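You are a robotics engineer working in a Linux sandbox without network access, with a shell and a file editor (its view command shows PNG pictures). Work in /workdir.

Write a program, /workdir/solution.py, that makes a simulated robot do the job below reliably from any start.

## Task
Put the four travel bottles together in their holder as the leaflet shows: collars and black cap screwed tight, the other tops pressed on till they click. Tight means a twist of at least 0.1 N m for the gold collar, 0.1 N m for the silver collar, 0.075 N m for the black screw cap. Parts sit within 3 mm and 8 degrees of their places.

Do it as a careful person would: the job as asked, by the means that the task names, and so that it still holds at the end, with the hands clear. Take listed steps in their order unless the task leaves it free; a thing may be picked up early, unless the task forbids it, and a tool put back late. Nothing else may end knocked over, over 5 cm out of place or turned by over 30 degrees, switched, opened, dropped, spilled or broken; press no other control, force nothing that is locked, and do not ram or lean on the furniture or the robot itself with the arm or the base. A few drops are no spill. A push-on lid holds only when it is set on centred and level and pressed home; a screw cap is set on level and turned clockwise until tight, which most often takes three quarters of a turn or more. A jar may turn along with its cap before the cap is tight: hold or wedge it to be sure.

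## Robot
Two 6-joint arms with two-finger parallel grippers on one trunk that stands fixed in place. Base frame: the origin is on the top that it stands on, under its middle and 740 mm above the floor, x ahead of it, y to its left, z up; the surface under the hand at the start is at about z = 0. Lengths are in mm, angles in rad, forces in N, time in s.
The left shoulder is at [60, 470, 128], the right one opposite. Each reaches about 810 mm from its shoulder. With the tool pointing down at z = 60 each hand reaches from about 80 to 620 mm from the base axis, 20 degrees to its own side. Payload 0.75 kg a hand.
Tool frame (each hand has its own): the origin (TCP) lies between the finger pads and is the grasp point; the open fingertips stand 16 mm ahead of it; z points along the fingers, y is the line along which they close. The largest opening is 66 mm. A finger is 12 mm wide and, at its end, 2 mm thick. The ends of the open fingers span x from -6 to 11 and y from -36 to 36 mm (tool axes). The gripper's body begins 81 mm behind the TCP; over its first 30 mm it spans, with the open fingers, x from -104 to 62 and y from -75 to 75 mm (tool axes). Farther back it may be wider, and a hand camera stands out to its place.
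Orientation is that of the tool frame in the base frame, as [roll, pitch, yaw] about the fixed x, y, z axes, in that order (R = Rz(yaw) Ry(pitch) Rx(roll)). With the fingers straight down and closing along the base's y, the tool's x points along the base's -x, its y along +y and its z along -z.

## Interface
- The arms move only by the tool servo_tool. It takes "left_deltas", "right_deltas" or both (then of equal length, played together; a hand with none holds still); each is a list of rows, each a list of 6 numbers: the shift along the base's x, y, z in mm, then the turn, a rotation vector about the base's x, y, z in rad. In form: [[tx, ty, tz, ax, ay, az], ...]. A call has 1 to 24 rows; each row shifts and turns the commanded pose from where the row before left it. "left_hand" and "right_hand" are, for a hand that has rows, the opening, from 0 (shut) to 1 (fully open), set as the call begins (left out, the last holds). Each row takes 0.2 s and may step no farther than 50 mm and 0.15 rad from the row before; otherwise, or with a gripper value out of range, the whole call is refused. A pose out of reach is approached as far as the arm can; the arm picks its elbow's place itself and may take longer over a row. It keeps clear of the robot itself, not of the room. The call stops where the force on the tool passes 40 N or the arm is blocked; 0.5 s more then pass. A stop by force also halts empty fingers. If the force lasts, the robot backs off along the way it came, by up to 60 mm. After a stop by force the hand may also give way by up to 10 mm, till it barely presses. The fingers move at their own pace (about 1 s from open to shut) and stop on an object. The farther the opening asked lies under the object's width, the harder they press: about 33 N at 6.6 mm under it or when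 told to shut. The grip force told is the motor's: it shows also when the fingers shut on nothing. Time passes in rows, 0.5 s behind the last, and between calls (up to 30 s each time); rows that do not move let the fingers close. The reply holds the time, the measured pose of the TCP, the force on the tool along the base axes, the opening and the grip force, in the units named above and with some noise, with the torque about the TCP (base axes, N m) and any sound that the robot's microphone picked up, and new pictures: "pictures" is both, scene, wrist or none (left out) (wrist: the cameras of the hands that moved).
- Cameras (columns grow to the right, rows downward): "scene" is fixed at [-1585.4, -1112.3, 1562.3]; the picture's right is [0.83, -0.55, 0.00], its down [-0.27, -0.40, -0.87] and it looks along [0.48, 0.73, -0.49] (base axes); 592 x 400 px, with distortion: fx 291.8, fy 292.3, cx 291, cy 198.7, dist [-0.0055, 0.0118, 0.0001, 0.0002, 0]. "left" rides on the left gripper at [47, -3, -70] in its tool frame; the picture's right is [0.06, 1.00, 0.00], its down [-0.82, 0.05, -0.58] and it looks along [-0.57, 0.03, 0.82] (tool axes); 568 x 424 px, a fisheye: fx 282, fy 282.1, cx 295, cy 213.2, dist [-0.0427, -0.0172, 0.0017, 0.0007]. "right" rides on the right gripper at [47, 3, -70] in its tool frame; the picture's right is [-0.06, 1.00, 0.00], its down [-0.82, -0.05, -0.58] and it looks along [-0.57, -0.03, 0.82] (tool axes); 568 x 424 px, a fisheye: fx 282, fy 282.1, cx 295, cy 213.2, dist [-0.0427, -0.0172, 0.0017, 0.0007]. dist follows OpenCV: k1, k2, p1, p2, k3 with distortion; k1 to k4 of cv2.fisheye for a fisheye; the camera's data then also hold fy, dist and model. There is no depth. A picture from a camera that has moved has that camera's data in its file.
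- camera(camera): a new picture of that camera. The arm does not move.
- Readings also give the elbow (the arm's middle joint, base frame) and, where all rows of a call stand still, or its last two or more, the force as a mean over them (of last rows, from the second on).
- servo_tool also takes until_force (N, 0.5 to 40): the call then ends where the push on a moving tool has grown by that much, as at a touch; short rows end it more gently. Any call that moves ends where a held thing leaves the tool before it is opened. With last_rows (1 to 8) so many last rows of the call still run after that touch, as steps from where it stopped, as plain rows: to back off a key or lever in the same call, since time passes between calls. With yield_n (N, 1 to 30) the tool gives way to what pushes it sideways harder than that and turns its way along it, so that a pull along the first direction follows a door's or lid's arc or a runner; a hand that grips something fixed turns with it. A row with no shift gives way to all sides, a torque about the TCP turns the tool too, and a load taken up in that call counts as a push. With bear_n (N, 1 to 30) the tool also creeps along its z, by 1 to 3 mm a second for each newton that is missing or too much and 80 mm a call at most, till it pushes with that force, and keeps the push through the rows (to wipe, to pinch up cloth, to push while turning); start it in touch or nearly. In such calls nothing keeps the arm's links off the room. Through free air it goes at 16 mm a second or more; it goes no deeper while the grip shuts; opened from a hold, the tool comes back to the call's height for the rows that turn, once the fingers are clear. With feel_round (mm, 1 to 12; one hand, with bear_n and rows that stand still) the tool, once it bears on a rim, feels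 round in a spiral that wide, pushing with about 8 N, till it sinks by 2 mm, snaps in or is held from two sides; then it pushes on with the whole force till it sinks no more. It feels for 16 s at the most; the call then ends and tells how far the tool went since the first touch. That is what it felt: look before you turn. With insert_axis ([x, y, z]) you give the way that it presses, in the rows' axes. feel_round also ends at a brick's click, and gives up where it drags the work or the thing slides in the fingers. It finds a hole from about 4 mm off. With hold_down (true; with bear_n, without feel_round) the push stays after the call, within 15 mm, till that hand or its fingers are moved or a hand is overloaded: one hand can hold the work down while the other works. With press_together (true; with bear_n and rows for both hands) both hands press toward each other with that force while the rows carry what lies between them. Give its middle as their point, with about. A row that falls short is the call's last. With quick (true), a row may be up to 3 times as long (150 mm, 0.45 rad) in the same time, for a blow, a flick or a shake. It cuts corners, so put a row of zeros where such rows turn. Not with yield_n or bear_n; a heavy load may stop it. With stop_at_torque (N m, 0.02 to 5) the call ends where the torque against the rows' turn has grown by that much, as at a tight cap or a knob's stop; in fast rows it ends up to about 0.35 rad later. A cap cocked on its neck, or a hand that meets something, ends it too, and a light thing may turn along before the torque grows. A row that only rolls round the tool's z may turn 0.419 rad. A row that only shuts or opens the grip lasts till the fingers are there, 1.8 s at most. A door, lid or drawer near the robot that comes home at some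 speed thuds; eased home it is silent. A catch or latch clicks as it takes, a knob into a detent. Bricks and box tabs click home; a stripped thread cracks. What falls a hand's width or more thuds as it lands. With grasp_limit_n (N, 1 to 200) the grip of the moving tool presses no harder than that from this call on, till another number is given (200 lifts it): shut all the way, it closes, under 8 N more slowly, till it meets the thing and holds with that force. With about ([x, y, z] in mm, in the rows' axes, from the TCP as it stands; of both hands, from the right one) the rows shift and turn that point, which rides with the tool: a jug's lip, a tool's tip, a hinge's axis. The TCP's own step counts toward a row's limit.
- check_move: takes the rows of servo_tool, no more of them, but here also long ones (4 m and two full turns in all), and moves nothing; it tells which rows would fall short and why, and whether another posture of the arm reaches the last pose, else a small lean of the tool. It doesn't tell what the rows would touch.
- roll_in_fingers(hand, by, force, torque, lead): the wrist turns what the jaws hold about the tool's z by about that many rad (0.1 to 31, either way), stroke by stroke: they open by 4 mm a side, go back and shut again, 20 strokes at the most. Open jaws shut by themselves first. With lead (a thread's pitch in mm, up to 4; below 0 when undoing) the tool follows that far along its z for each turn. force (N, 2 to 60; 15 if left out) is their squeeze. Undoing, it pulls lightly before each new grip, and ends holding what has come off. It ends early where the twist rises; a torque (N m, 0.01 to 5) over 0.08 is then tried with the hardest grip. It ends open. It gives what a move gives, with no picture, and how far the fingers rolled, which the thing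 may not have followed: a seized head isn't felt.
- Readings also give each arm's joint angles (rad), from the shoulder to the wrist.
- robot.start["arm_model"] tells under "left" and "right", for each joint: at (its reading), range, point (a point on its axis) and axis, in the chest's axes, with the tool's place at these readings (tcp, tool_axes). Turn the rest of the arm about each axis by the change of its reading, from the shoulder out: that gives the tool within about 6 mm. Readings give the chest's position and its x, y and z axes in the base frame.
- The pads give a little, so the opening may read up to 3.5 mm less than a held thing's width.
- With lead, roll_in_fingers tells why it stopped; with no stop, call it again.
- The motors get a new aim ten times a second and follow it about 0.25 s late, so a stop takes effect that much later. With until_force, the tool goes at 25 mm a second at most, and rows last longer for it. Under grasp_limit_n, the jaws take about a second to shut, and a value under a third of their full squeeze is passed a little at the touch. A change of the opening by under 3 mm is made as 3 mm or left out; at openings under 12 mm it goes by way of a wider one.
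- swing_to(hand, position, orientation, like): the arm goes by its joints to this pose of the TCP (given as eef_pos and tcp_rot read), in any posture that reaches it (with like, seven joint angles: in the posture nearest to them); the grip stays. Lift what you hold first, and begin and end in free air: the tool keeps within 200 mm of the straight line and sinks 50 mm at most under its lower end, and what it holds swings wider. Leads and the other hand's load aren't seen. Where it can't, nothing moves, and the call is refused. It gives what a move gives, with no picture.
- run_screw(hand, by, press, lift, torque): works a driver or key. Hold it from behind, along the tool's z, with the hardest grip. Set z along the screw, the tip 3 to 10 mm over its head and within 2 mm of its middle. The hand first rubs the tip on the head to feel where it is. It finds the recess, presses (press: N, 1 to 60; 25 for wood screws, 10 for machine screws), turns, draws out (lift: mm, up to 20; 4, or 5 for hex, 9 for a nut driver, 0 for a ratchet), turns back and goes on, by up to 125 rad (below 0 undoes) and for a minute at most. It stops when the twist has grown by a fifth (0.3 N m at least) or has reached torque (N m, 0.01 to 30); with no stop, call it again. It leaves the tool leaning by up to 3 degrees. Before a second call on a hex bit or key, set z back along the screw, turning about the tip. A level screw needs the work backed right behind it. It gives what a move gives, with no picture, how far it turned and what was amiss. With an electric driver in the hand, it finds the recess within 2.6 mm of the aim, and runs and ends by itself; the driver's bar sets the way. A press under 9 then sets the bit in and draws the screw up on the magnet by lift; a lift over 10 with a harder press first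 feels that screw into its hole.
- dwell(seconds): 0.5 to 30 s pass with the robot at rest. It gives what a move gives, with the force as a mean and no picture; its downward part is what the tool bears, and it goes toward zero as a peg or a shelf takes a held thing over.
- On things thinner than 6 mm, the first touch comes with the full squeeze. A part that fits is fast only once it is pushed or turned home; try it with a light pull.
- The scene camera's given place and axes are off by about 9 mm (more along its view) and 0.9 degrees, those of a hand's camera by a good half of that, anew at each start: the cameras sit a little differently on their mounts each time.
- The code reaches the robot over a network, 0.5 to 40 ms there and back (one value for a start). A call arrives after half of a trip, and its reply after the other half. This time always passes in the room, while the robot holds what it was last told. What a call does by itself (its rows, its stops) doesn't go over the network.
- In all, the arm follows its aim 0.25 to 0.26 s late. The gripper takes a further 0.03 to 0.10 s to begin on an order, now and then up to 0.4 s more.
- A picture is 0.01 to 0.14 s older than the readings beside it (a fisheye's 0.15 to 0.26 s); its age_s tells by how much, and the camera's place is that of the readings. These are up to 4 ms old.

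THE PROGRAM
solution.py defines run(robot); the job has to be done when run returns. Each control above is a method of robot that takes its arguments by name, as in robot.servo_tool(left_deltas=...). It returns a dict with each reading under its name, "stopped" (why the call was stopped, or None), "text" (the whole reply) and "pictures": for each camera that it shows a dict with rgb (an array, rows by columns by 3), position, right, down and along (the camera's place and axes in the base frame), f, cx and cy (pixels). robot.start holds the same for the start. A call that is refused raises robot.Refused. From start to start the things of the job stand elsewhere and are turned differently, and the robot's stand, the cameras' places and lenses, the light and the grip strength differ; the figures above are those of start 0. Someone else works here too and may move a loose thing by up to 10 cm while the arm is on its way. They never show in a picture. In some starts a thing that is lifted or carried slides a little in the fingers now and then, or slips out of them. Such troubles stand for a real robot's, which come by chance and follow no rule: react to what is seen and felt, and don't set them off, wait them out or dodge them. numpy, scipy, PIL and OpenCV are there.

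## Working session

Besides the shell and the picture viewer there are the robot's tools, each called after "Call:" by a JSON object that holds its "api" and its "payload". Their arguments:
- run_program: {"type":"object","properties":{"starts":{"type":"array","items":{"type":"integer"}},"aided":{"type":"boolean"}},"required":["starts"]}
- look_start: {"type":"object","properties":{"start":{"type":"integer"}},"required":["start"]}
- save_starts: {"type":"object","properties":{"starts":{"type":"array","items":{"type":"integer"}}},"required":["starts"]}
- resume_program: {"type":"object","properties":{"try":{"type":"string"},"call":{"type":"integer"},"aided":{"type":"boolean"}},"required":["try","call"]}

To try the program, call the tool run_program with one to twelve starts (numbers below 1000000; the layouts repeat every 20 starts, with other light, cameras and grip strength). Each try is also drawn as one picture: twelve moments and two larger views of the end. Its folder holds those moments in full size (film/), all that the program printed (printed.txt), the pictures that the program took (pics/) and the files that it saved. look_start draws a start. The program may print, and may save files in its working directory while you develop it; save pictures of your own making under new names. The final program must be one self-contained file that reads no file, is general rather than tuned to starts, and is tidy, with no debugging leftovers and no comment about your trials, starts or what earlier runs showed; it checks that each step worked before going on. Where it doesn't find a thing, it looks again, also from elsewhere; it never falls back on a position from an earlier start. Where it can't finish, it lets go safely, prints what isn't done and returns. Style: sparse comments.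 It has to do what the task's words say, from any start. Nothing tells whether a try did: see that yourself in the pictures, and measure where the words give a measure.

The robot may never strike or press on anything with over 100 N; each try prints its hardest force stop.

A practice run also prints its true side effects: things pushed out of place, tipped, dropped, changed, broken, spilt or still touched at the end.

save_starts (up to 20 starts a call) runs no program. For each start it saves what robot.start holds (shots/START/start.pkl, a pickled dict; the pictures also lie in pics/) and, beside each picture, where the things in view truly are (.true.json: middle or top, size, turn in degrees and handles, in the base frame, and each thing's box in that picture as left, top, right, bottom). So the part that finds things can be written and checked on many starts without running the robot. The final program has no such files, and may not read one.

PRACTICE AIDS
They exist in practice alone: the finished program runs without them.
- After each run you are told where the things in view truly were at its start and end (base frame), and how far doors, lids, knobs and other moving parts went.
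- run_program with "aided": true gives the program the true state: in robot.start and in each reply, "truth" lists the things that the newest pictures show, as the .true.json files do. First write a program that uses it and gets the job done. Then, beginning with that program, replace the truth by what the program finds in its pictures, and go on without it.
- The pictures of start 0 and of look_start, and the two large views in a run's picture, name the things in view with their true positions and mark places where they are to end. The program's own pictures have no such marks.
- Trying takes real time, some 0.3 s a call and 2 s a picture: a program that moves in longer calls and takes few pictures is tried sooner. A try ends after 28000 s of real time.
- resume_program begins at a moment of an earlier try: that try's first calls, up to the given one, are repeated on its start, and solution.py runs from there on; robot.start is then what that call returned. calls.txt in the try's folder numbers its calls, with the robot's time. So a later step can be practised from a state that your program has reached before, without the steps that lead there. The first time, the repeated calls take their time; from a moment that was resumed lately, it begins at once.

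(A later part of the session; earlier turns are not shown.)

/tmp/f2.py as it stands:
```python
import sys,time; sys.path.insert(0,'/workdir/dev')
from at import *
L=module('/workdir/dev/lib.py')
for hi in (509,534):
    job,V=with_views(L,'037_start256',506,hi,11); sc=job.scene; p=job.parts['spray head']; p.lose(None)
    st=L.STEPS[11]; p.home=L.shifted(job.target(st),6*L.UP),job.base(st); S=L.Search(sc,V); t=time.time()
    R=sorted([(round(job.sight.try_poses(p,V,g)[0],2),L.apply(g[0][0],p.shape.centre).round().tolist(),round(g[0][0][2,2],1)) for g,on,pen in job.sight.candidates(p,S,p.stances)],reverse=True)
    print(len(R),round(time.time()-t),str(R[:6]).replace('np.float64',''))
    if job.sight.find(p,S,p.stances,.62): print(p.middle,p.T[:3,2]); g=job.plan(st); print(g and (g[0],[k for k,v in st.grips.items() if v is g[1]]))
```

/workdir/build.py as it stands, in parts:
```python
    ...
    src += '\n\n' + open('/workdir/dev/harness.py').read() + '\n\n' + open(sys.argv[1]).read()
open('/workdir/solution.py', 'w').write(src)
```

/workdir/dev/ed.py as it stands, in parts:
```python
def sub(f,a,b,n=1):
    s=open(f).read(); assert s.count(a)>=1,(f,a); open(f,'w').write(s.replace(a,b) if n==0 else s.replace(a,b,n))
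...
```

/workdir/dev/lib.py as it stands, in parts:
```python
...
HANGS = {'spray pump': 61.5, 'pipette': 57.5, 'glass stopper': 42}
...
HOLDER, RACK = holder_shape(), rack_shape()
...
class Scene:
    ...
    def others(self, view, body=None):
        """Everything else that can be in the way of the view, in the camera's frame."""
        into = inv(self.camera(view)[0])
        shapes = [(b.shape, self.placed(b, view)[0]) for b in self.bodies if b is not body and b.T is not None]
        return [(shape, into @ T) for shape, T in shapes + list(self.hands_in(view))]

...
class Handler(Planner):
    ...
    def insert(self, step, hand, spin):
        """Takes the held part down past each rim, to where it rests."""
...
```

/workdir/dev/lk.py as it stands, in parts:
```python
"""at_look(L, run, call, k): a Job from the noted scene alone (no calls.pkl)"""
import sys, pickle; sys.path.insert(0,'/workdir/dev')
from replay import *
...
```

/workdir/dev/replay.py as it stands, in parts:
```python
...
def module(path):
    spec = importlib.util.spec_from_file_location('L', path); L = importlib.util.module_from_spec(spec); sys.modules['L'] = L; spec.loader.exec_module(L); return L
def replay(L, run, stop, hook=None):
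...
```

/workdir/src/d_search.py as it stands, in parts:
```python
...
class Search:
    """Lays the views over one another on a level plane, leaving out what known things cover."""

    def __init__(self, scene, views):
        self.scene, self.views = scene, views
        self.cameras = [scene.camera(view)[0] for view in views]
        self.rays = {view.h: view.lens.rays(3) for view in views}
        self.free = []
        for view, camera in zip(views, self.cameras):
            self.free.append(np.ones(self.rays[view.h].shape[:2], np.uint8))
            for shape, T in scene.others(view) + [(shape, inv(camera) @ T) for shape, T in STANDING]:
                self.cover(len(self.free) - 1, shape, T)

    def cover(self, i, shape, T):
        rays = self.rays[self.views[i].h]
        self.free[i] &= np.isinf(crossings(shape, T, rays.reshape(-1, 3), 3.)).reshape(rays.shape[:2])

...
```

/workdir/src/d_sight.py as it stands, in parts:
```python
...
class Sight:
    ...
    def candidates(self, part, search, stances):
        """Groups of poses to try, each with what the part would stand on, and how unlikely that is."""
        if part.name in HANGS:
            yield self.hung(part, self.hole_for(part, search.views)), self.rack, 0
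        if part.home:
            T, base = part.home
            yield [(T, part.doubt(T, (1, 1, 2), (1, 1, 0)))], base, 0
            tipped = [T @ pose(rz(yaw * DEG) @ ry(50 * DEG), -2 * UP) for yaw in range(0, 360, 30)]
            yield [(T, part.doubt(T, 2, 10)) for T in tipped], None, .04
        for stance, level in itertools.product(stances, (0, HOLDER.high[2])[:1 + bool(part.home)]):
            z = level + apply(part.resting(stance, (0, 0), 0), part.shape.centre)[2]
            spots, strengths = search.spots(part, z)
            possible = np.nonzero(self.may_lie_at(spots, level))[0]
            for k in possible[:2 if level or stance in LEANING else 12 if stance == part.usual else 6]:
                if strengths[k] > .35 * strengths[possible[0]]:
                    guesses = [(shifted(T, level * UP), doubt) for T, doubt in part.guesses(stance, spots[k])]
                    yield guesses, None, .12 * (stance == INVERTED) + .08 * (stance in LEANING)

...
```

```bash
cd /workdir && grep -n "def others" -A14 src/d_scene.py; cat dev/ed.py; cat dev/m_head.py; cat dev/m_job.py
```

```text
150:    def others(self, view, body=None):
151-        """Everything else that can be in the way of the view, in the camera's frame."""
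152-        into = inv(self.camera(view)[0])
153-        shapes = [(b.shape, self.placed(b, view)[0]) for b in self.bodies if b is not body and b.T is not None]
154-        return [(shape, into @ T) for shape, T in shapes + list(self.hands_in(view))]
155-
156-    def fit(self, view, image, body, noise=0.):
157-        self.arrive(view.h, view.joints[view.h])
158-        T, H = self.relative(view, body)
159-        into = both(T[:3, :3] @ body.T[:3, :3].T)
160-        S = H @ self.P @ H.T + into @ (noise + np.zeros((6, 6))) @ into.T
161-        others = [] if body.shape is JAWS else self.others(view, body)
162-        return Fit(view.lens, image, body.shape, T, S, others, body.hand == view.h)
163-
164-    def move_by(self, step):
def sub(f,a,b,n=1):
    s=open(f).read(); assert s.count(a)>=1,(f,a); open(f,'w').write(s.replace(a,b) if n==0 else s.replace(a,b,n))
def cut(f,a,b,new):
    s=open(f).read(); i=s.index(a); j=s.index(b,i) if b else len(s); open(f,'w').write(s[:i]+new+s[j:])
def wrap(cls, name, before=None, after=None):
    f = getattr(cls, name)
    def g(s, *a, **k):
        if before: before(s, *a)
        r = f(s, *a, **k)
        if after: after(s, r, *a)
        return r
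    setattr(cls, name, g)
wrap(Sight, 'find', before=lambda s, p, *a: setattr(p, 'score', 0.))
wrap(Sight, 'try_poses', after=lambda s, r, p, *a: setattr(p, 'score', max(getattr(p, 'score', 0), r[0])))
def key(step, g): return [k for k, v in step.grips.items() if v is g][0]
def est(d, p):
    T = d.scene.placed(p)[0]; return '[%.0f %.0f z%.0f tilt%.0f]' % (*apply(T, p.shape.centre)[:2], T[2, 3], np.degrees(np.arccos(np.clip(T[2, 2], -1, 1))))
def a_observe(d, r, view, *focus):
    note(d.scene, view, ','.join(p.name for p in focus))
    if focus and not all(r): log('    unseen', [p.name for p, k in zip(focus, r) if not k], [tr(p.name) for p, k in zip(focus, r) if not k])
    for p in focus:
        if p.hand:
            w = p.T[:3, 3] + d.grip.at * p.T[:3, 2] - (d.grip.T[:3, 3] + d.grip.at * d.grip.T[:3, 2]); a = np.degrees(norm(cross(p.T[:3, 2], d.grip.T[:3, 2])))
            t = REC.truth.get(p.name); T = d.scene.placed(p)[0]; e = np.degrees(np.arccos(np.clip(T[2, 2], -1, 1)))
            if norm(w) > 2.5 or a > 4 or t and abs(e - t['tilt']) > 3.5: log('    in hand off', w.round(1), '%.0fdeg' % a, est(d, p), tr(p.name))
def a_peck(d, r, step, hand, goal, gate, ahead, across):
    m = hand.miss(goal(0), PAD)
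    if not r: log('   peck', gate, (ahead, across), 'z %.1f' % -m[2], ft(hand), tr(step.name), tr(step.bottle))
def a_leave(d, r, step, hand):
    p = d.parts[step.name]; log('  left', 'FAST' if p.fast else '', apply(inv(d.target(step)), p.T[:3, 3]).round(1), tr(step.name), tr(step.bottle))
def a_stroke(d, r, step, hand):
    tw = d.parts[step.name].twists; log('  stroke', r, len(tw), '%.1frad' % d.parts[step.name].turned, 'med %.2f' % np.median(tw), 'max %.2f' % max(tw[:-2] or [0]), np.array(tw[-5:]), ft(hand))
wrap(Job, 'observe', after=a_observe); wrap(Job, 'peck', after=a_peck); wrap(Job, 'leave', after=a_leave); wrap(Job, 'stroke', after=a_stroke)
wrap(Job, 'take', before=lambda d, st, h, g, sp: log(st.name, 'take', h, key(st, g), est(d, d.parts[st.name]), tr(st.name)))
wrap(Job, 'set_down', after=lambda d, r, p, hand, T: log('  set down', est(d, p), tr(p.name)))
wrap(Job, 'press', after=lambda d, r, hand, *a: log('  press', r, ft(hand)))
wrap(Job, 'recover', before=lambda d, t: log('TROUBLE', repr(t), ft(d.hands[d.active])))
wrap(Job, 'seek', after=lambda d, r, p, *a: log('  found' if r else '  NOT found', p.name, '%.2f' % p.score, r and est(d, p), tr(p.name)))
def a_again(d, r):
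    log('restock', ['%s %s' % (n, tr(n)) for n, p in d.parts.items() if p.T is None or n in REC.truth and norm(p.middle - REC.truth[n]['centre']) > 16], est(d, d.parts[d.due.name]) if d.parts[d.due.name].T is not None else None, '%.2f' % d.parts[d.due.name].score, tr(d.due.name))
wrap(Job, 'take_stock_again', after=a_again)
wrap(Sight, 'is_there', after=lambda s, r, p, *a: r or log('  STALE', p.name, p.middle.round(), tr(p.name)))
wrap(Job, 'check_end', before=lambda d, p: log('  end?', p.T[:2, 2]), after=lambda d, r, p: log('  end:', p.T[:2, 2]))
wrap(Job, 'click', before=lambda d, st: log(st.name, 'click', est(d, d.parts[st.name]), tr(st.name)))
wrap(Job, 'straighten', before=lambda d, st: log(st.name, 'straighten', est(d, d.base(st)), tr(st.bottle)))
_fit = Scene.fit
def fit(s, view, image, body, noise=0.):
    r = _fit(s, view, image, body, noise)
    if _sys._getframe(1).f_code.co_name == 'press_or_lift': log('   along? %.2f %d' % (r.quality, r.count), tr(body.name))
    return r
Scene.fit = fit
wrap(Job, 'tug', after=lambda d, r, st: log(st.name, 'tug', d.parts[st.name].fast, tr(st.name), tr(st.bottle)))
def a_stock(d, r):
    log('stock', d.sight.holder.T[:2, 3].round(), d.sight.leaflet.T is not None, ' '.join('%.0f' % (100 * p.score) for p in d.parts.values()))
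    for n, p in d.parts.items():
        if p.T is None or n in REC.truth and norm(p.middle - REC.truth[n]['centre']) > 20: log('BAD STOCK', n, tr(n))
wrap(Job, 'take_stock', after=a_stock)
wrap(Job, 'carry_out', after=lambda d, r, st: st is STEPS[-1] and log('ALL DONE'))
_co = Job.carry_out
def co(d, st):
    try: return _co(d, st)
    except Exception: log('FAILED', st.name); _tb.print_exc(file=_sys.stdout); raise
Job.carry_out = co
import os as _os
START = int(_os.getcwd().split('start')[-1]) if 'start' in _os.getcwd() else -1
MODE = {256: '', 260: 'miss', 261: 'miss', 263: 'deaf', 264: 'flip', 265: 'drop', 267: 'drop'}.get(START, '')
STEPS[:] = [s for s in STEPS if s.name in ('spray bottle', 'dropper bottle', 'spray pump', 'gold collar', 'spray head', 'blue cap')]
DONE = []
_peck = Job.peck
def peck(d, step, hand, goal, gate, ahead, across):
    if step.shallow and not DONE and MODE in ('miss', 'drop'):
        DONE.append(1); log('INJECT', MODE); ahead, across = {260: (4, 0), 261: (0, 5), 265: (0, 0), 267: (0, 0)}[START]
        if MODE == 'drop':
            hand.move(shifted(goal(gate + 10), np.array([0, -24, 0.]))); hand.move(shifted(goal(gate - 15), np.array([0, -30, 0.])), free=False); hand.grip(22); hand.rise(30); hand.grip(0, 5); d.check_hold(hand)
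    return _peck(d, step, hand, goal, gate, ahead, across)
Job.peck = peck
_call = Link.call
def call(s, c, **k):
    r = _call(s, c, **k)
    if MODE == 'deaf' and DONE == ['deaf']: s.heard = ''
    return r
Link.call = call
def before(d, st):
    p = d.parts[st.name]
    if st.shallow and MODE == 'flip': p.T = p.flipped; p.strayed = True; log('INJECT flip')
    if MODE == 'deaf': DONE[:] = ['deaf'] * st.shallow
wrap(Job, 'carry_out', before=before)
run = harness(run)
def wrap(cls, name, before=None, after=None):
    f = getattr(cls, name)
    def g(s, *a, **k):
        if before: before(s, *a)
        r = f(s, *a, **k)
        if after: after(s, r, *a)
        return r
    setattr(cls, name, g)
wrap(Sight, 'find', before=lambda s, p, *a: setattr(p, 'score', 0.))
wrap(Sight, 'try_poses', after=lambda s, r, p, *a: setattr(p, 'score', max(getattr(p, 'score', 0), r[0])))
def key(step, g): return [k for k, v in step.grips.items() if v is g][0]
def est(d, p):
    T = d.scene.placed(p)[0]; return '[%.0f %.0f z%.0f tilt%.0f]' % (*apply(T, p.shape.centre)[:2], T[2, 3], np.degrees(np.arccos(np.clip(T[2, 2], -1, 1))))
def a_observe(d, r, view, *focus):
    note(d.scene, view, ','.join(p.name for p in focus))
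    if focus and not all(r): log('    unseen', [p.name for p, k in zip(focus, r) if not k], [tr(p.name) for p, k in zip(focus, r) if not k])
    for p in focus:
        if p.hand:
            w = p.T[:3, 3] + d.grip.at * p.T[:3, 2] - (d.grip.T[:3, 3] + d.grip.at * d.grip.T[:3, 2]); a = np.degrees(norm(cross(p.T[:3, 2], d.grip.T[:3, 2])))
            t = REC.truth.get(p.name); T = d.scene.placed(p)[0]; e = np.degrees(np.arccos(np.clip(T[2, 2], -1, 1)))
            if norm(w) > 2.5 or a > 4 or t and abs(e - t['tilt']) > 3.5: log('    in hand off', w.round(1), '%.0fdeg' % a, est(d, p), tr(p.name))
def a_peck(d, r, step, hand, goal, gate, ahead, across):
    m = hand.miss(goal(0), PAD)
    if not r: log('   peck', gate, (ahead, across), 'z %.1f' % -m[2], ft(hand), tr(step.name), tr(step.bottle))
def a_leave(d, r, step, hand):
    p = d.parts[step.name]; log('  left', 'FAST' if p.fast else '', apply(inv(d.target(step)), p.T[:3, 3]).round(1), tr(step.name), tr(step.bottle))
def a_stroke(d, r, step, hand):
    tw = d.parts[step.name].twists; log('  stroke', r, len(tw), '%.1frad' % d.parts[step.name].turned, 'med %.2f' % np.median(tw), 'max %.2f' % max(tw[:-2] or [0]), np.array(tw[-5:]), ft(hand))
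wrap(Job, 'observe', after=a_observe); wrap(Job, 'peck', after=a_peck); wrap(Job, 'leave', after=a_leave); wrap(Job, 'stroke', after=a_stroke)
wrap(Job, 'take', before=lambda d, st, h, g, sp: log(st.name, 'take', h, key(st, g), est(d, d.parts[st.name]), tr(st.name)))
wrap(Job, 'set_down', after=lambda d, r, p, hand, T: log('  set down', est(d, p), tr(p.name)))
wrap(Job, 'press', after=lambda d, r, hand, *a: log('  press', r, ft(hand)))
wrap(Job, 'recover', before=lambda d, t: log('TROUBLE', repr(t), ft(d.hands[d.active])))
wrap(Job, 'seek', after=lambda d, r, p, *a: log('  found' if r else '  NOT found', p.name, '%.2f' % p.score, r and est(d, p), tr(p.name)))
def a_again(d, r):
    log('restock', ['%s %s' % (n, tr(n)) for n, p in d.parts.items() if p.T is None or n in REC.truth and norm(p.middle - REC.truth[n]['centre']) > 16], est(d, d.parts[d.due.name]) if d.parts[d.due.name].T is not None else None, '%.2f' % d.parts[d.due.name].score, tr(d.due.name))
wrap(Job, 'take_stock_again', after=a_again)
wrap(Sight, 'is_there', after=lambda s, r, p, *a: r or log('  STALE', p.name, p.middle.round(), tr(p.name)))
wrap(Job, 'check_end', before=lambda d, p: log('  end?', p.T[:2, 2]), after=lambda d, r, p: log('  end:', p.T[:2, 2]))
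wrap(Job, 'click', before=lambda d, st: log(st.name, 'click', est(d, d.parts[st.name]), tr(st.name)))
wrap(Job, 'straighten', before=lambda d, st: log(st.name, 'straighten', est(d, d.base(st)), tr(st.bottle)))
_fit = Scene.fit
def fit(s, view, image, body, noise=0.):
    r = _fit(s, view, image, body, noise)
    if _sys._getframe(1).f_code.co_name == 'press_or_lift': log('   along? %.2f %d' % (r.quality, r.count), tr(body.name))
    return r
Scene.fit = fit
wrap(Job, 'tug', after=lambda d, r, st: log(st.name, 'tug', d.parts[st.name].fast, tr(st.name), tr(st.bottle)))
def a_stock(d, r):
    log('stock', d.sight.holder.T[:2, 3].round(), d.sight.leaflet.T is not None, ' '.join('%.0f' % (100 * p.score) for p in d.parts.values()))
    for n, p in d.parts.items():
        if p.T is None or n in REC.truth and norm(p.middle - REC.truth[n]['centre']) > 20: log('BAD STOCK', n, tr(n))
wrap(Job, 'take_stock', after=a_stock)
wrap(Job, 'carry_out', after=lambda d, r, st: st is STEPS[-1] and log('ALL DONE'))
_co = Job.carry_out
def co(d, st):
    try: return _co(d, st)
    except Exception: log('FAILED', st.name); _tb.print_exc(file=_sys.stdout); raise
Job.carry_out = co
import os as _os
START = int(_os.getcwd().split('start')[-1]) if 'start' in _os.getcwd() else -1
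run = harness(run)
```

```bash
cd /workdir && python - <<'E'
import sys; sys.path.insert(0,'dev')
from ed import *
sub('src/d_search.py','''leaving out what known things cover."""

    def __init__(self, scene, views):''','''leaving out what known things but `support` cover."""

    def __init__(self, scene, views, support=None):''')
sub('src/d_search.py','scene.others(view) + [','scene.others(view, support) + [')
sub('src/d_sight.py','''        if part.name in HANGS:
            yield self.hung''','''        levels = [(0, search)]
        if part.name in HANGS:
            yield self.hung''')
sub('src/d_sight.py','''        for stance, level in itertools.product(stances, (0, HOLDER.high[2])[:1 + bool(part.home)]):
''','''            levels.append((HOLDER.high[2], Search(self.scene, search.views, self.holder)))
        for stance, (level, search) in itertools.product(stances, levels):
''')
E
python build.py dev/m_head.py && awk 'length>120' src/*.py; python /tmp/f2.py
```

```text
48 5 [((0.86), [285.0, -75.0, 35.0], (-0.3)), ((0.86), [282.0, -75.0, 36.0], (0.7)), ((0.84), [285.0, -75.0, 35.0], (0.3)), ((0.83), [285.0, -75.0, 35.0], (0.9)), ((0.56), [285.0, -75.0, 33.0], (0.0)), ((0.55), [285.0, -75.0, 33.0], (1.0))]
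[282.6  -73.76  34.25] [-0.34  0.75  0.57]
None
41 11 [((0.88), [285.0, -75.0, 35.0], (-0.3)), ((0.87), [285.0, -75.0, 35.0], (0.3)), ((0.86), [282.0, -75.0, 36.0], (0.7)), ((0.84), [285.0, -75.0, 35.0], (0.9)), ((0.62), [285.0, -75.0, 33.0], (0.0)), ((0.59), [285.0, -75.0, 33.0], (-1.0))]
[282.93 -74.31  33.64] [ 0.33 -0.79 -0.51]
None
```

```bash
cd /workdir && cat src/i_plan.py src/f_room.py; grep -n "POCKETS" -A3 src/b_things.py | head -20
```

```text
# ---------------------------------------------------------------- choosing grasps

SPINS = np.arange(0, 360, 15) * DEG
LEANS = sorted({sign * lean for lean in (0, 15, 30, 45, 52, 60, 75, 90, 110, 125, 140) for sign in (1, -1)})
SKEW = np.where(np.arange(len(SPINS)) % 6, np.inf, 0)
PLUMB = -.98
STAGING_AREAS = (180, 0), (380, 0), (260, -270), (260, 270)


class Grip:
    """T is the part's pose in the tool; the fingers meet it that far up its axis, where it is that wide."""

    def __init__(self, R, at, depth, width, cost=0., aside=0., give=4.):
        self.T = pose(R, [aside, 0, depth] - at * R[:, 2])
        self.at, self.width, self.cost, self.give = at, width, cost, give

    def holds(self, opening, margin=0.):
        return -self.give - margin < opening - self.width < 2 + margin

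    def clears(self, shape):
        """Whether the fingers keep off the wider pieces of the part."""
        wider = [solid for solid in shape.solids if solid.corners[:, 0].max() > self.width / 2 + .5]
        points = apply(inv(self.T), FINGER_POINTS + [0, self.width / 2, 0])
        return not wider or Shape(*wider).distance(points).min() > 2.5


class Step:
    """Where a part goes and how it is handled.

    seat: height of its lower end over the bottle's foot (a bottle's: over the table); rest: how far above that it
    comes to rest before it is fixed; gates: the heights above the seat at which it has to pass a rim;
    at, width, depth: where on the part, and how far along the tool's z, it is gripped;
    onto: the part that it is centred on.
    """

    def __init__(self, name, bottle, seat, rest, gates, at, width, depth, onto=None, screwed=False):
        self.name, self.bottle, self.seat, self.rest, self.gates = name, bottle, seat, rest, gates
        self.onto, self.screwed = onto or bottle, screwed
        shape, self.grips = SHAPES[name], {}
        length = shape.high[2]
        for lean in LEANS:
            R = tool_axes(0, lean * DEG).T
            for up in range(4):
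                grip = Grip(R, at + up, depth, width, give=GIVE.get(name, 4))
                if grip.clears(shape):
                    self.grips[lean] = grip
                    break
            if name in POCKETS and abs(lean) > 40:
                across_corners = math.sqrt(2) * shape.corners[:, :2].sum(1).max()
                self.grips['faces', lean] = Grip(R, .55 * length - 4, 8, 2 * shape.high[0], 1 + SKEW)
                self.grips['corners', lean] = Grip(R, .55 * length - 4, 8, across_corners, 3 + np.roll(SKEW, 3))
            if name in HANGS and abs(lean) > 40:
                self.grips['tube', lean] = Grip(R, HANGS[name] / 2, 11.5, 2 * shape.solids[0].corners[:, 0].max(), 3.)
        for side in (1, -1) if name in ROLLING else ():
            self.grips['ends', side] = Grip(rot([side * math.pi / 2, 0, 0]), length / 2, depth, length, 2., give=8.)
        self.pushes = [Grip(tool_axes(0, lean * DEG).T, length, 16, 6, aside=2.5) for lean in (0, 10, -10)]
        self.from_above = [self.grips[lean] for lean in (0, 15, -15) if lean in self.grips]
        self.pointed, self.shallow = name in HANGS, gates[-1] - rest < 3

    def slant_cost(self, hold):
        """A part that barely engages is pressed home before it is let go, which takes a grip from straight above."""
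        return 12. * (self.shallow and hold[2, 2] > PLUMB)


STEPS = [
    Step('spray bottle', None, 8, 0, [18], 69.5, 19.2, 11.5),
    Step('dropper bottle', None, 8, 0, [18], 63.5, 16.2, 11.5),
    Step('roller bottle', None, 8, 0, [18], 69.5, 14.2, 11.5),
    Step('dabber bottle', None, 8, 0, [18], 49.5, 16.2, 11.5),
    Step('spray pump', 'spray bottle', 12.5, 0, [61.5, 7.5], 71, 12.1, 10),
    Step('pipette', 'dropper bottle', 10.5, 0, [57.5], 67, 8.2, 10),
    Step('roller ball', 'roller bottle', 66, 2.5, [8], 14, 14, 12.5),
    Step('glass stopper', 'dabber bottle', 12, 1, [42, 8], 54, 17.3, 9),
    Step('gold collar', 'spray bottle', 65, 5, [33, 11], 10, 27.2, 11.5, screwed=True),
    Step('silver collar', 'dropper bottle', 59, 4.5, [25, 12], 8.5, 24, 10.5, screwed=True),
    Step('black screw cap', 'roller bottle', 64, 4.5, [25, 10], 18, 22, 10, screwed=True),
    Step('spray head', 'spray bottle', 91, 6, [7], 8.5, 14, 10.5, 'spray pump'),
    Step('red bulb', 'dropper bottle', 73, 2, [11], 17, 17.8, 11.5, 'pipette'),
    Step('blue cap', 'spray bottle', 67, 2, [38, 12], 30, 33.7, 7)]
STEP_OF = {step.name: step for step in STEPS}


class Place:
    """A pose to put a part in, the cost of each grasp there, and the cost of the rest of the way.

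    squared: the part fits there only in quarter turns about its axis.
    """

    def __init__(self, T, lift, costs, onward, squared=False):
        self.T, self.lift, self.costs, self.onward = T, lift, costs, onward
        self.turns = SKEW if squared else np.zeros(len(SPINS))


class Planner(Desk):
    due = None

    def base(self, step):
        return self.parts[step.bottle] if step.bottle else self.sight.holder

    def target(self, step):
        if step.bottle:
            bottle, mate = self.base(step).T, self.parts[step.onto]
            aside = apply(inv(bottle) @ mate.T, [0, 0, mate.height])[:2] if mate.on else (0, 0)
            return bottle @ pose(p=(*aside, step.seat))
        return self.base(step).T @ pose(p=(0, POCKETS[step.name][0], step.seat))

    def lift(self, part):
        """How far the part has to rise to come free."""
        return max(30, part.on.T[2, 3] + part.on.shape.high[2] - part.T[2, 3] + 10 if part.on else 0)

    def rating(self, h, part, tool, width, lift):
        """The cost of working at this tool pose; infinite where it is out of reach or too tight."""
        if tool[2, 2] > -.4 or abs(tool[2, 1]) > .45 or slack(ik(h, tool)) < -.03:
            return np.inf
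        gap = self.room.gap(tool, width + 8, [part], floor=6, limit=10)
        postures = [self.scene.joints_for(h, shifted(tool, z * UP)) for z in (0, lift)] if gap > -1 else [None]
        if min(map(slack, postures)) < .04 or self.room.arm_gap(h, postures[0]) < 10:
            return np.inf
        tilt = math.acos(min(1, -tool[2, 2]))
        tightness = 4 * ramp(gap, 7, 0) ** 2 + 8 * ramp(gap, 1, -1)
        posture = max(map(strain, postures)) + self.hands[h].qualms(postures[1])
        return posture + tightness + 6 * tool[2, 1] ** 2 + .5 * tilt + .6 * tilt ** 2

    def ratings(self, h, part, T, hold, width, lift):
        tools = T @ np.array([pose(rz(spin)) for spin in SPINS]) @ inv(hold)
        return np.array([self.rating(h, part, tool, width, lift) for tool in tools])

    def costs(self, step, T, lift):
        """For each hand, grip and spin: the cost of gripping the part where it has the pose T."""
        return np.array([[self.ratings(h, self.parts[step.name], T, grip.T, grip.width, lift) + grip.cost / 2
                          for grip in step.grips.values()] for h in HANDS])

    def free_spots(self, part):
        grid = np.stack(np.meshgrid(np.arange(120, 480, 15), np.arange(-400, 401, 15), 15), -1).reshape(-1, 3)
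        room = distance_to(grid, self.room.shapes([part]), 80)
        return [grid[np.argmin(norm(grid[:, :2] - area) + 12 * (80 - room)), :2] for area in STAGING_AREAS]

    def places(self, step):
        """The part's own place, if its step is due; then poses on the table from which it could be taken afresh."""
        part, own = self.parts[step.name], None
        if step is self.due:
            target, lift = self.target(step), step.gates[0] + 20
            slants = [[step.slant_cost(grip.T)] for grip in step.grips.values()]
            own = Place(target, lift, self.costs(step, target, lift) + slants, 0., part.square)
            yield own
        stances = [(UPRIGHT, 0, 0)] if part.height < 3.45 * part.foot else []
        if part.height > .55 * part.width:
            stances += itertools.product([LYING], range(0, 360, 45), (0, 45)[:1 + part.square])
        spots = self.free_spots(part)
        for spot, (stance, yaw, roll) in itertools.product(spots, stances):
            T = part.resting(stance, spot, yaw * DEG, roll * DEG)
            costs = self.costs(step, T, 30)
            onward = min((costs.min(2) + own.costs.min(2)).min(), 30) if own else 0
            toppled = stance == LYING and part.usual == UPRIGHT
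            yield Place(T, 30, costs, 2.5 + onward + 4 * toppled + 2 * (roll > 0), part.square and toppled)
        for spot in spots if part.hand else ():
            yield Place(part.grounded(self.scene.placed(part)[0][:3, :3], spot), 30, None, 60.)

    def plan(self, step):
        """The hand, grip and spin to take the part with; None if there is no way."""
        part, best = self.parts[step.name], (np.inf,)
        start = self.costs(step, part.T, self.lift(part) + 3)
        start[HANDS.index(OTHER[self.active])] += .3
        for place in self.places(step):
            turns = [np.roll(place.turns, k) for k in range(len(SPINS))]
            total = start[..., None] + place.costs[..., None, :] + turns + place.onward
            best = min(best, (total.min(), *np.unravel_index(total.argmin(), total.shape)))
            if best[0] < 5.5 or np.isinf(start.min()):
                break
        if np.isfinite(best[0]):
            return HANDS[best[1]], list(step.grips.values())[best[2]], SPINS[best[3]]

    def destination(self, step, width, reluctance):
        """Where to put the held part, given how it lies in the fingers: the place and the spin about its axis."""
        part, best = self.parts[step.name], (np.inf, None, None)
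        for place in self.places(step):
            total = self.ratings(part.hand, part, place.T, part.T, width, place.lift) + place.turns
            total += place.onward or reluctance
            if total.min() < best[0]:
                best = total.min(), place, SPINS[total.argmin()]
            if best[0] < 5.5:
                break
        if np.isinf(best[0]):
            raise Trouble('nowhere to put it')
        return best[1:]

    def approach(self, step, grips, wound=False):
        """The hand, grip and spin for a part on its place, by the first grip that will do; if asked, wound back."""
        part = self.parts[step.name]
        for grip in grips:
            costs = np.array([self.ratings(h, part, part.T, grip.T, grip.width, 22) + .3 * (h != self.active)
                              for h in HANDS])
            if np.isfinite(costs.min()):
                i, k = np.unravel_index(costs.argmin(), costs.shape)
                h = HANDS[i]
                if wound:
                    k = min(np.nonzero(np.isfinite(costs[i]))[0], key=lambda n: SIDE[h] * self.scene.joints_for(
                        h, part.T @ pose(rz(SPINS[n])) @ inv(grip.T))[5])
                return h, grip, SPINS[k]
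        raise Trouble('no way to grip it')
# ---------------------------------------------------------------- keeping clear

def finger_points():
    depth, points = (-16, 36, 52, 80), []
    for z in (16, 12, 8, 3, -3, -10, -18, -27, -36, -46, -56, -68):
        x0, x1, y0, y1 = (np.interp(-z, depth, v) for v in
                          ((-6, -22, -26, -24), (10, 21, 26, 24), (0, 5, 7, 7), (2.5, 24, 27, 27)))
        points += [(x, y, z) for x in np.linspace(x0, x1, 3 if z > -15 else 4) for y in (y0, y1)]
    return np.array(points)


def skin(shape, spacing):
    points = []
    for solid in shape.solids:
        low, high = solid.corners.min(0), solid.corners.max(0)
        grid = np.stack(np.meshgrid(*[np.linspace(a, b, int((b - a) / spacing) + 2) for a, b in zip(low, high)]), -1)
        points.append(grid[((grid == low) | (grid == high)).any(-1)])
    return np.vstack(points)


FINGER_POINTS, WRIST_POINTS = finger_points(), skin(WRIST_PARTS, 24)


def fingers_apart(opening):
    points = FINGER_POINTS + [0, opening / 2, 0]
    return np.vstack([points, points * [1, -1, 1]])


def distance_to(points, shapes, limit):
    """Each point's distance to the nearest of the placed shapes, where that is under `limit`."""
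    nearest, low, high = np.full(len(points), float(limit)), points.min(0) - limit, points.max(0) + limit
    for shape, T in shapes:
        centre, half = apply(T, shape.centre), abs(T[:3, :3]) @ (shape.high - shape.centre)
        if (centre + half > low).all() and (centre - half < high).all():
            near = np.nonzero((abs(points - centre) < half + limit).all(1))[0]
            if len(near):
                nearest[near] = np.minimum(nearest[near], shape.distance((points[near] - T[:3, 3]) @ T[:3, :3]))
    return nearest


def base_gap(q):
    """How far the hand keeps from the zone round the arm's own base that the robot won't enter."""
    points = apply(fk('left', q), [(2, 35, -18), (2, -35, -18), (-5.5, 24, -98), (-5.5, -24, -98)])
    return (norm(points - [*shoulder('left')[:2], 19]) - [143, 143, 178, 178]).min()


class Room:
    """How far a hand keeps from everything else."""

    def __init__(self, scene):
        self.scene, self.background = scene, []

    def shapes(self, skip=()):
        things = [(b.shape, b.T) for b in self.scene.bodies if b.T is not None and not b.hand and b not in skip]
        return STANDING + self.background + things + [(LEAFLET_BERTH, T) for shape, T in things if shape is LEAFLET]

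    def gap(self, tool, opening, skip=(), load=None, floor=0., limit=20.):
        """The least clearance of the hand, and of its load (a shape and its pose in the tool), in mm."""
        near = np.vstack([fingers_apart(opening)] + ([apply(load[1], load[0].corners[::2])] if load else []))
        near, far = apply(tool, near), apply(tool, WRIST_POINTS)
        points, room = np.vstack([near, far]), np.r_[np.zeros(len(near)), np.full(len(far), 6.)]
        return min((distance_to(points, self.shapes(skip), limit + 6) - room).min(), limit,
                   near[:, 2].min() + floor, far[:, 2].min() - 6)

    def arm_gap(self, h, q):
        _, joints, _ = chain(h, q)
        points = joints[2] + np.linspace(0, 1, 9)[:, None] * (joints[3] - joints[2])
        forearm = min(distance_to(points, self.shapes()[len(STANDING):], 70).min(), points[:, 2].min()) - 45
        return min(forearm, base_gap(q) + 18)
6:POCKETS = {'spray bottle': (90, 19), 'dropper bottle': (25, 16), 'roller bottle': (-33, 13),
7-           'dabber bottle': (-90, 17)}
8-HOLES = 67.5, 22.5, -22.5, -67.5
9-HANGS = {'spray pump': 61.5, 'pipette': 57.5, 'glass stopper': 42}
--
15:def holder_shape(hx=32, hy=125, top=26, pockets=POCKETS.values()):
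16-    return Shape(box((-hx, hx), (-hy, hy), (0, top), 'wood'),
17-                 *[box((-11, 11), (s * hy, s * (hy + 22)), (0, 3)) for s in (1, -1)],
18-                 rims=[opening(square(y, half, top - 1.4), UP, 'wood', .7) for y, half in pockets])
--
40:                            *[(0, y, half, half, -1.5) for y, half in POCKETS.values()]]),
41-    'rack': (70, 'wood', [(8, 0, 24, 110, -.8), (0, 0, 16, 99, 1), (0, 0, 7, 80, .2)]),
42-    'leaflet': (0, 'white', [(-5, 0, 25, 235, -1), (10, 0, 10, 210, 1.5)])}
43-
```

View /tmp/t.png

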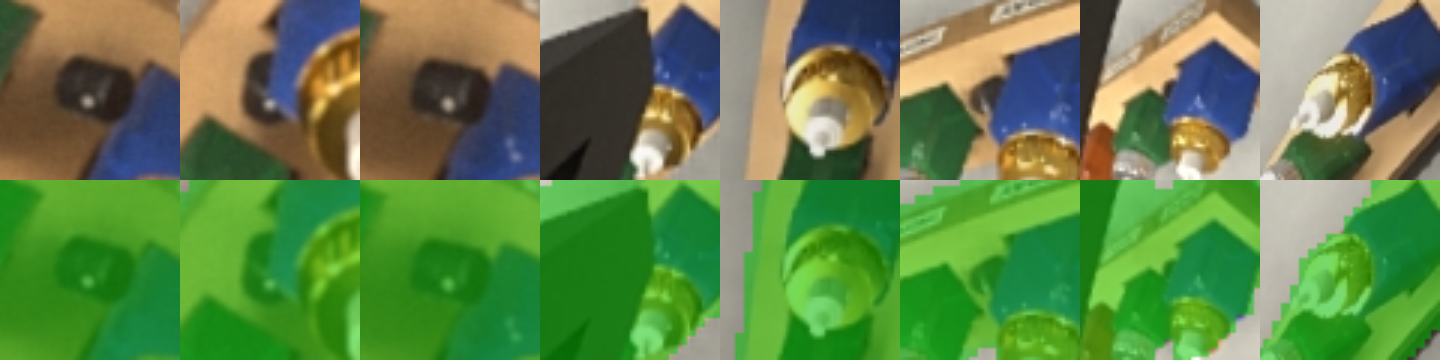

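```bash
cd /workdir && rm -rf /tmp/src_038 && cp -r src /tmp/src_038 && mkdir -p /tmp/w/start260 && cd /tmp/w/start260 && python - <<'E' 2>&1 | tail -5
import sys; sys.path.insert(0,'/workdir/dev')
from replay import *
replay(module('/workdir/solution.py'),'035_start222',45)
E
```

```text
(no output)
```

```bash
cd /workdir && cat dev/replay.py; ls /tmp/w/start260; tail -5 /tmp/w/start260/out.txt
```

```text
"""replay(run, libfile, stop): runs the job on the recorded replies; returns at call `stop`"""
import sys, pickle, importlib.util, numpy as np
np.set_printoptions(precision=2,suppress=True,linewidth=200)
class Done(BaseException): pass
class Tape:
    Refused = type('Refused', (Exception,), {})
    def __init__(s, run, stop):
        s.f = open(f'/workdir/runs/{run}/calls.pkl', 'rb'); s.start = pickle.load(s.f)[2]; s.n = 0; s.stop = stop; s.off = None
    def __getattr__(s, name):
        def call(**k):
            if s.n >= s.stop: raise Done
            try: n, kk, r = pickle.load(s.f)
            except EOFError: raise Done
            s.n += 1
            if s.off is None and (n != name or set(k) != set(kk) or any(np.shape(k[x]) != np.shape(kk[x]) or abs(np.array(k[x]) - kk[x]).max() > .05 for x in k if 'deltas' in x)):
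                s.off = s.n; print('diverged at', s.n)
            return r
        return call
def module(path):
    spec = importlib.util.spec_from_file_location('L', path); L = importlib.util.module_from_spec(spec); sys.modules['L'] = L; spec.loader.exec_module(L); return L
def replay(L, run, stop, hook=None):
    tape = Tape(run, stop); jobs = []; init = L.Job.__init__
    def keep(s, r): init(s, r); jobs.append(s)
    L.Job.__init__ = keep
    if hook: hook(tape)
    try: L.run(tape)
    except Done: pass
    L.Job.__init__ = init
    return jobs[0]
calls.pkl
ctl.txt
looks.pkl
out.txt
diverged at 1
[26 77s] stock [236.  17.] True 91 93 94 94 88 93 94 94 92 89 83 90 89 92
[26 77s] spray bottle take left 0 [120 190 z-0 tilt0] (124 193 z0 yaw160 tilt0)
[38 110s]   left  [ 0.4 -0.5 -0. ] (240 109 z8 yaw179 tilt0) None
[38 110s] dropper bottle take left -15 [118 -9 z-0 tilt0] (123 -6 z0 yaw22 tilt0)
```

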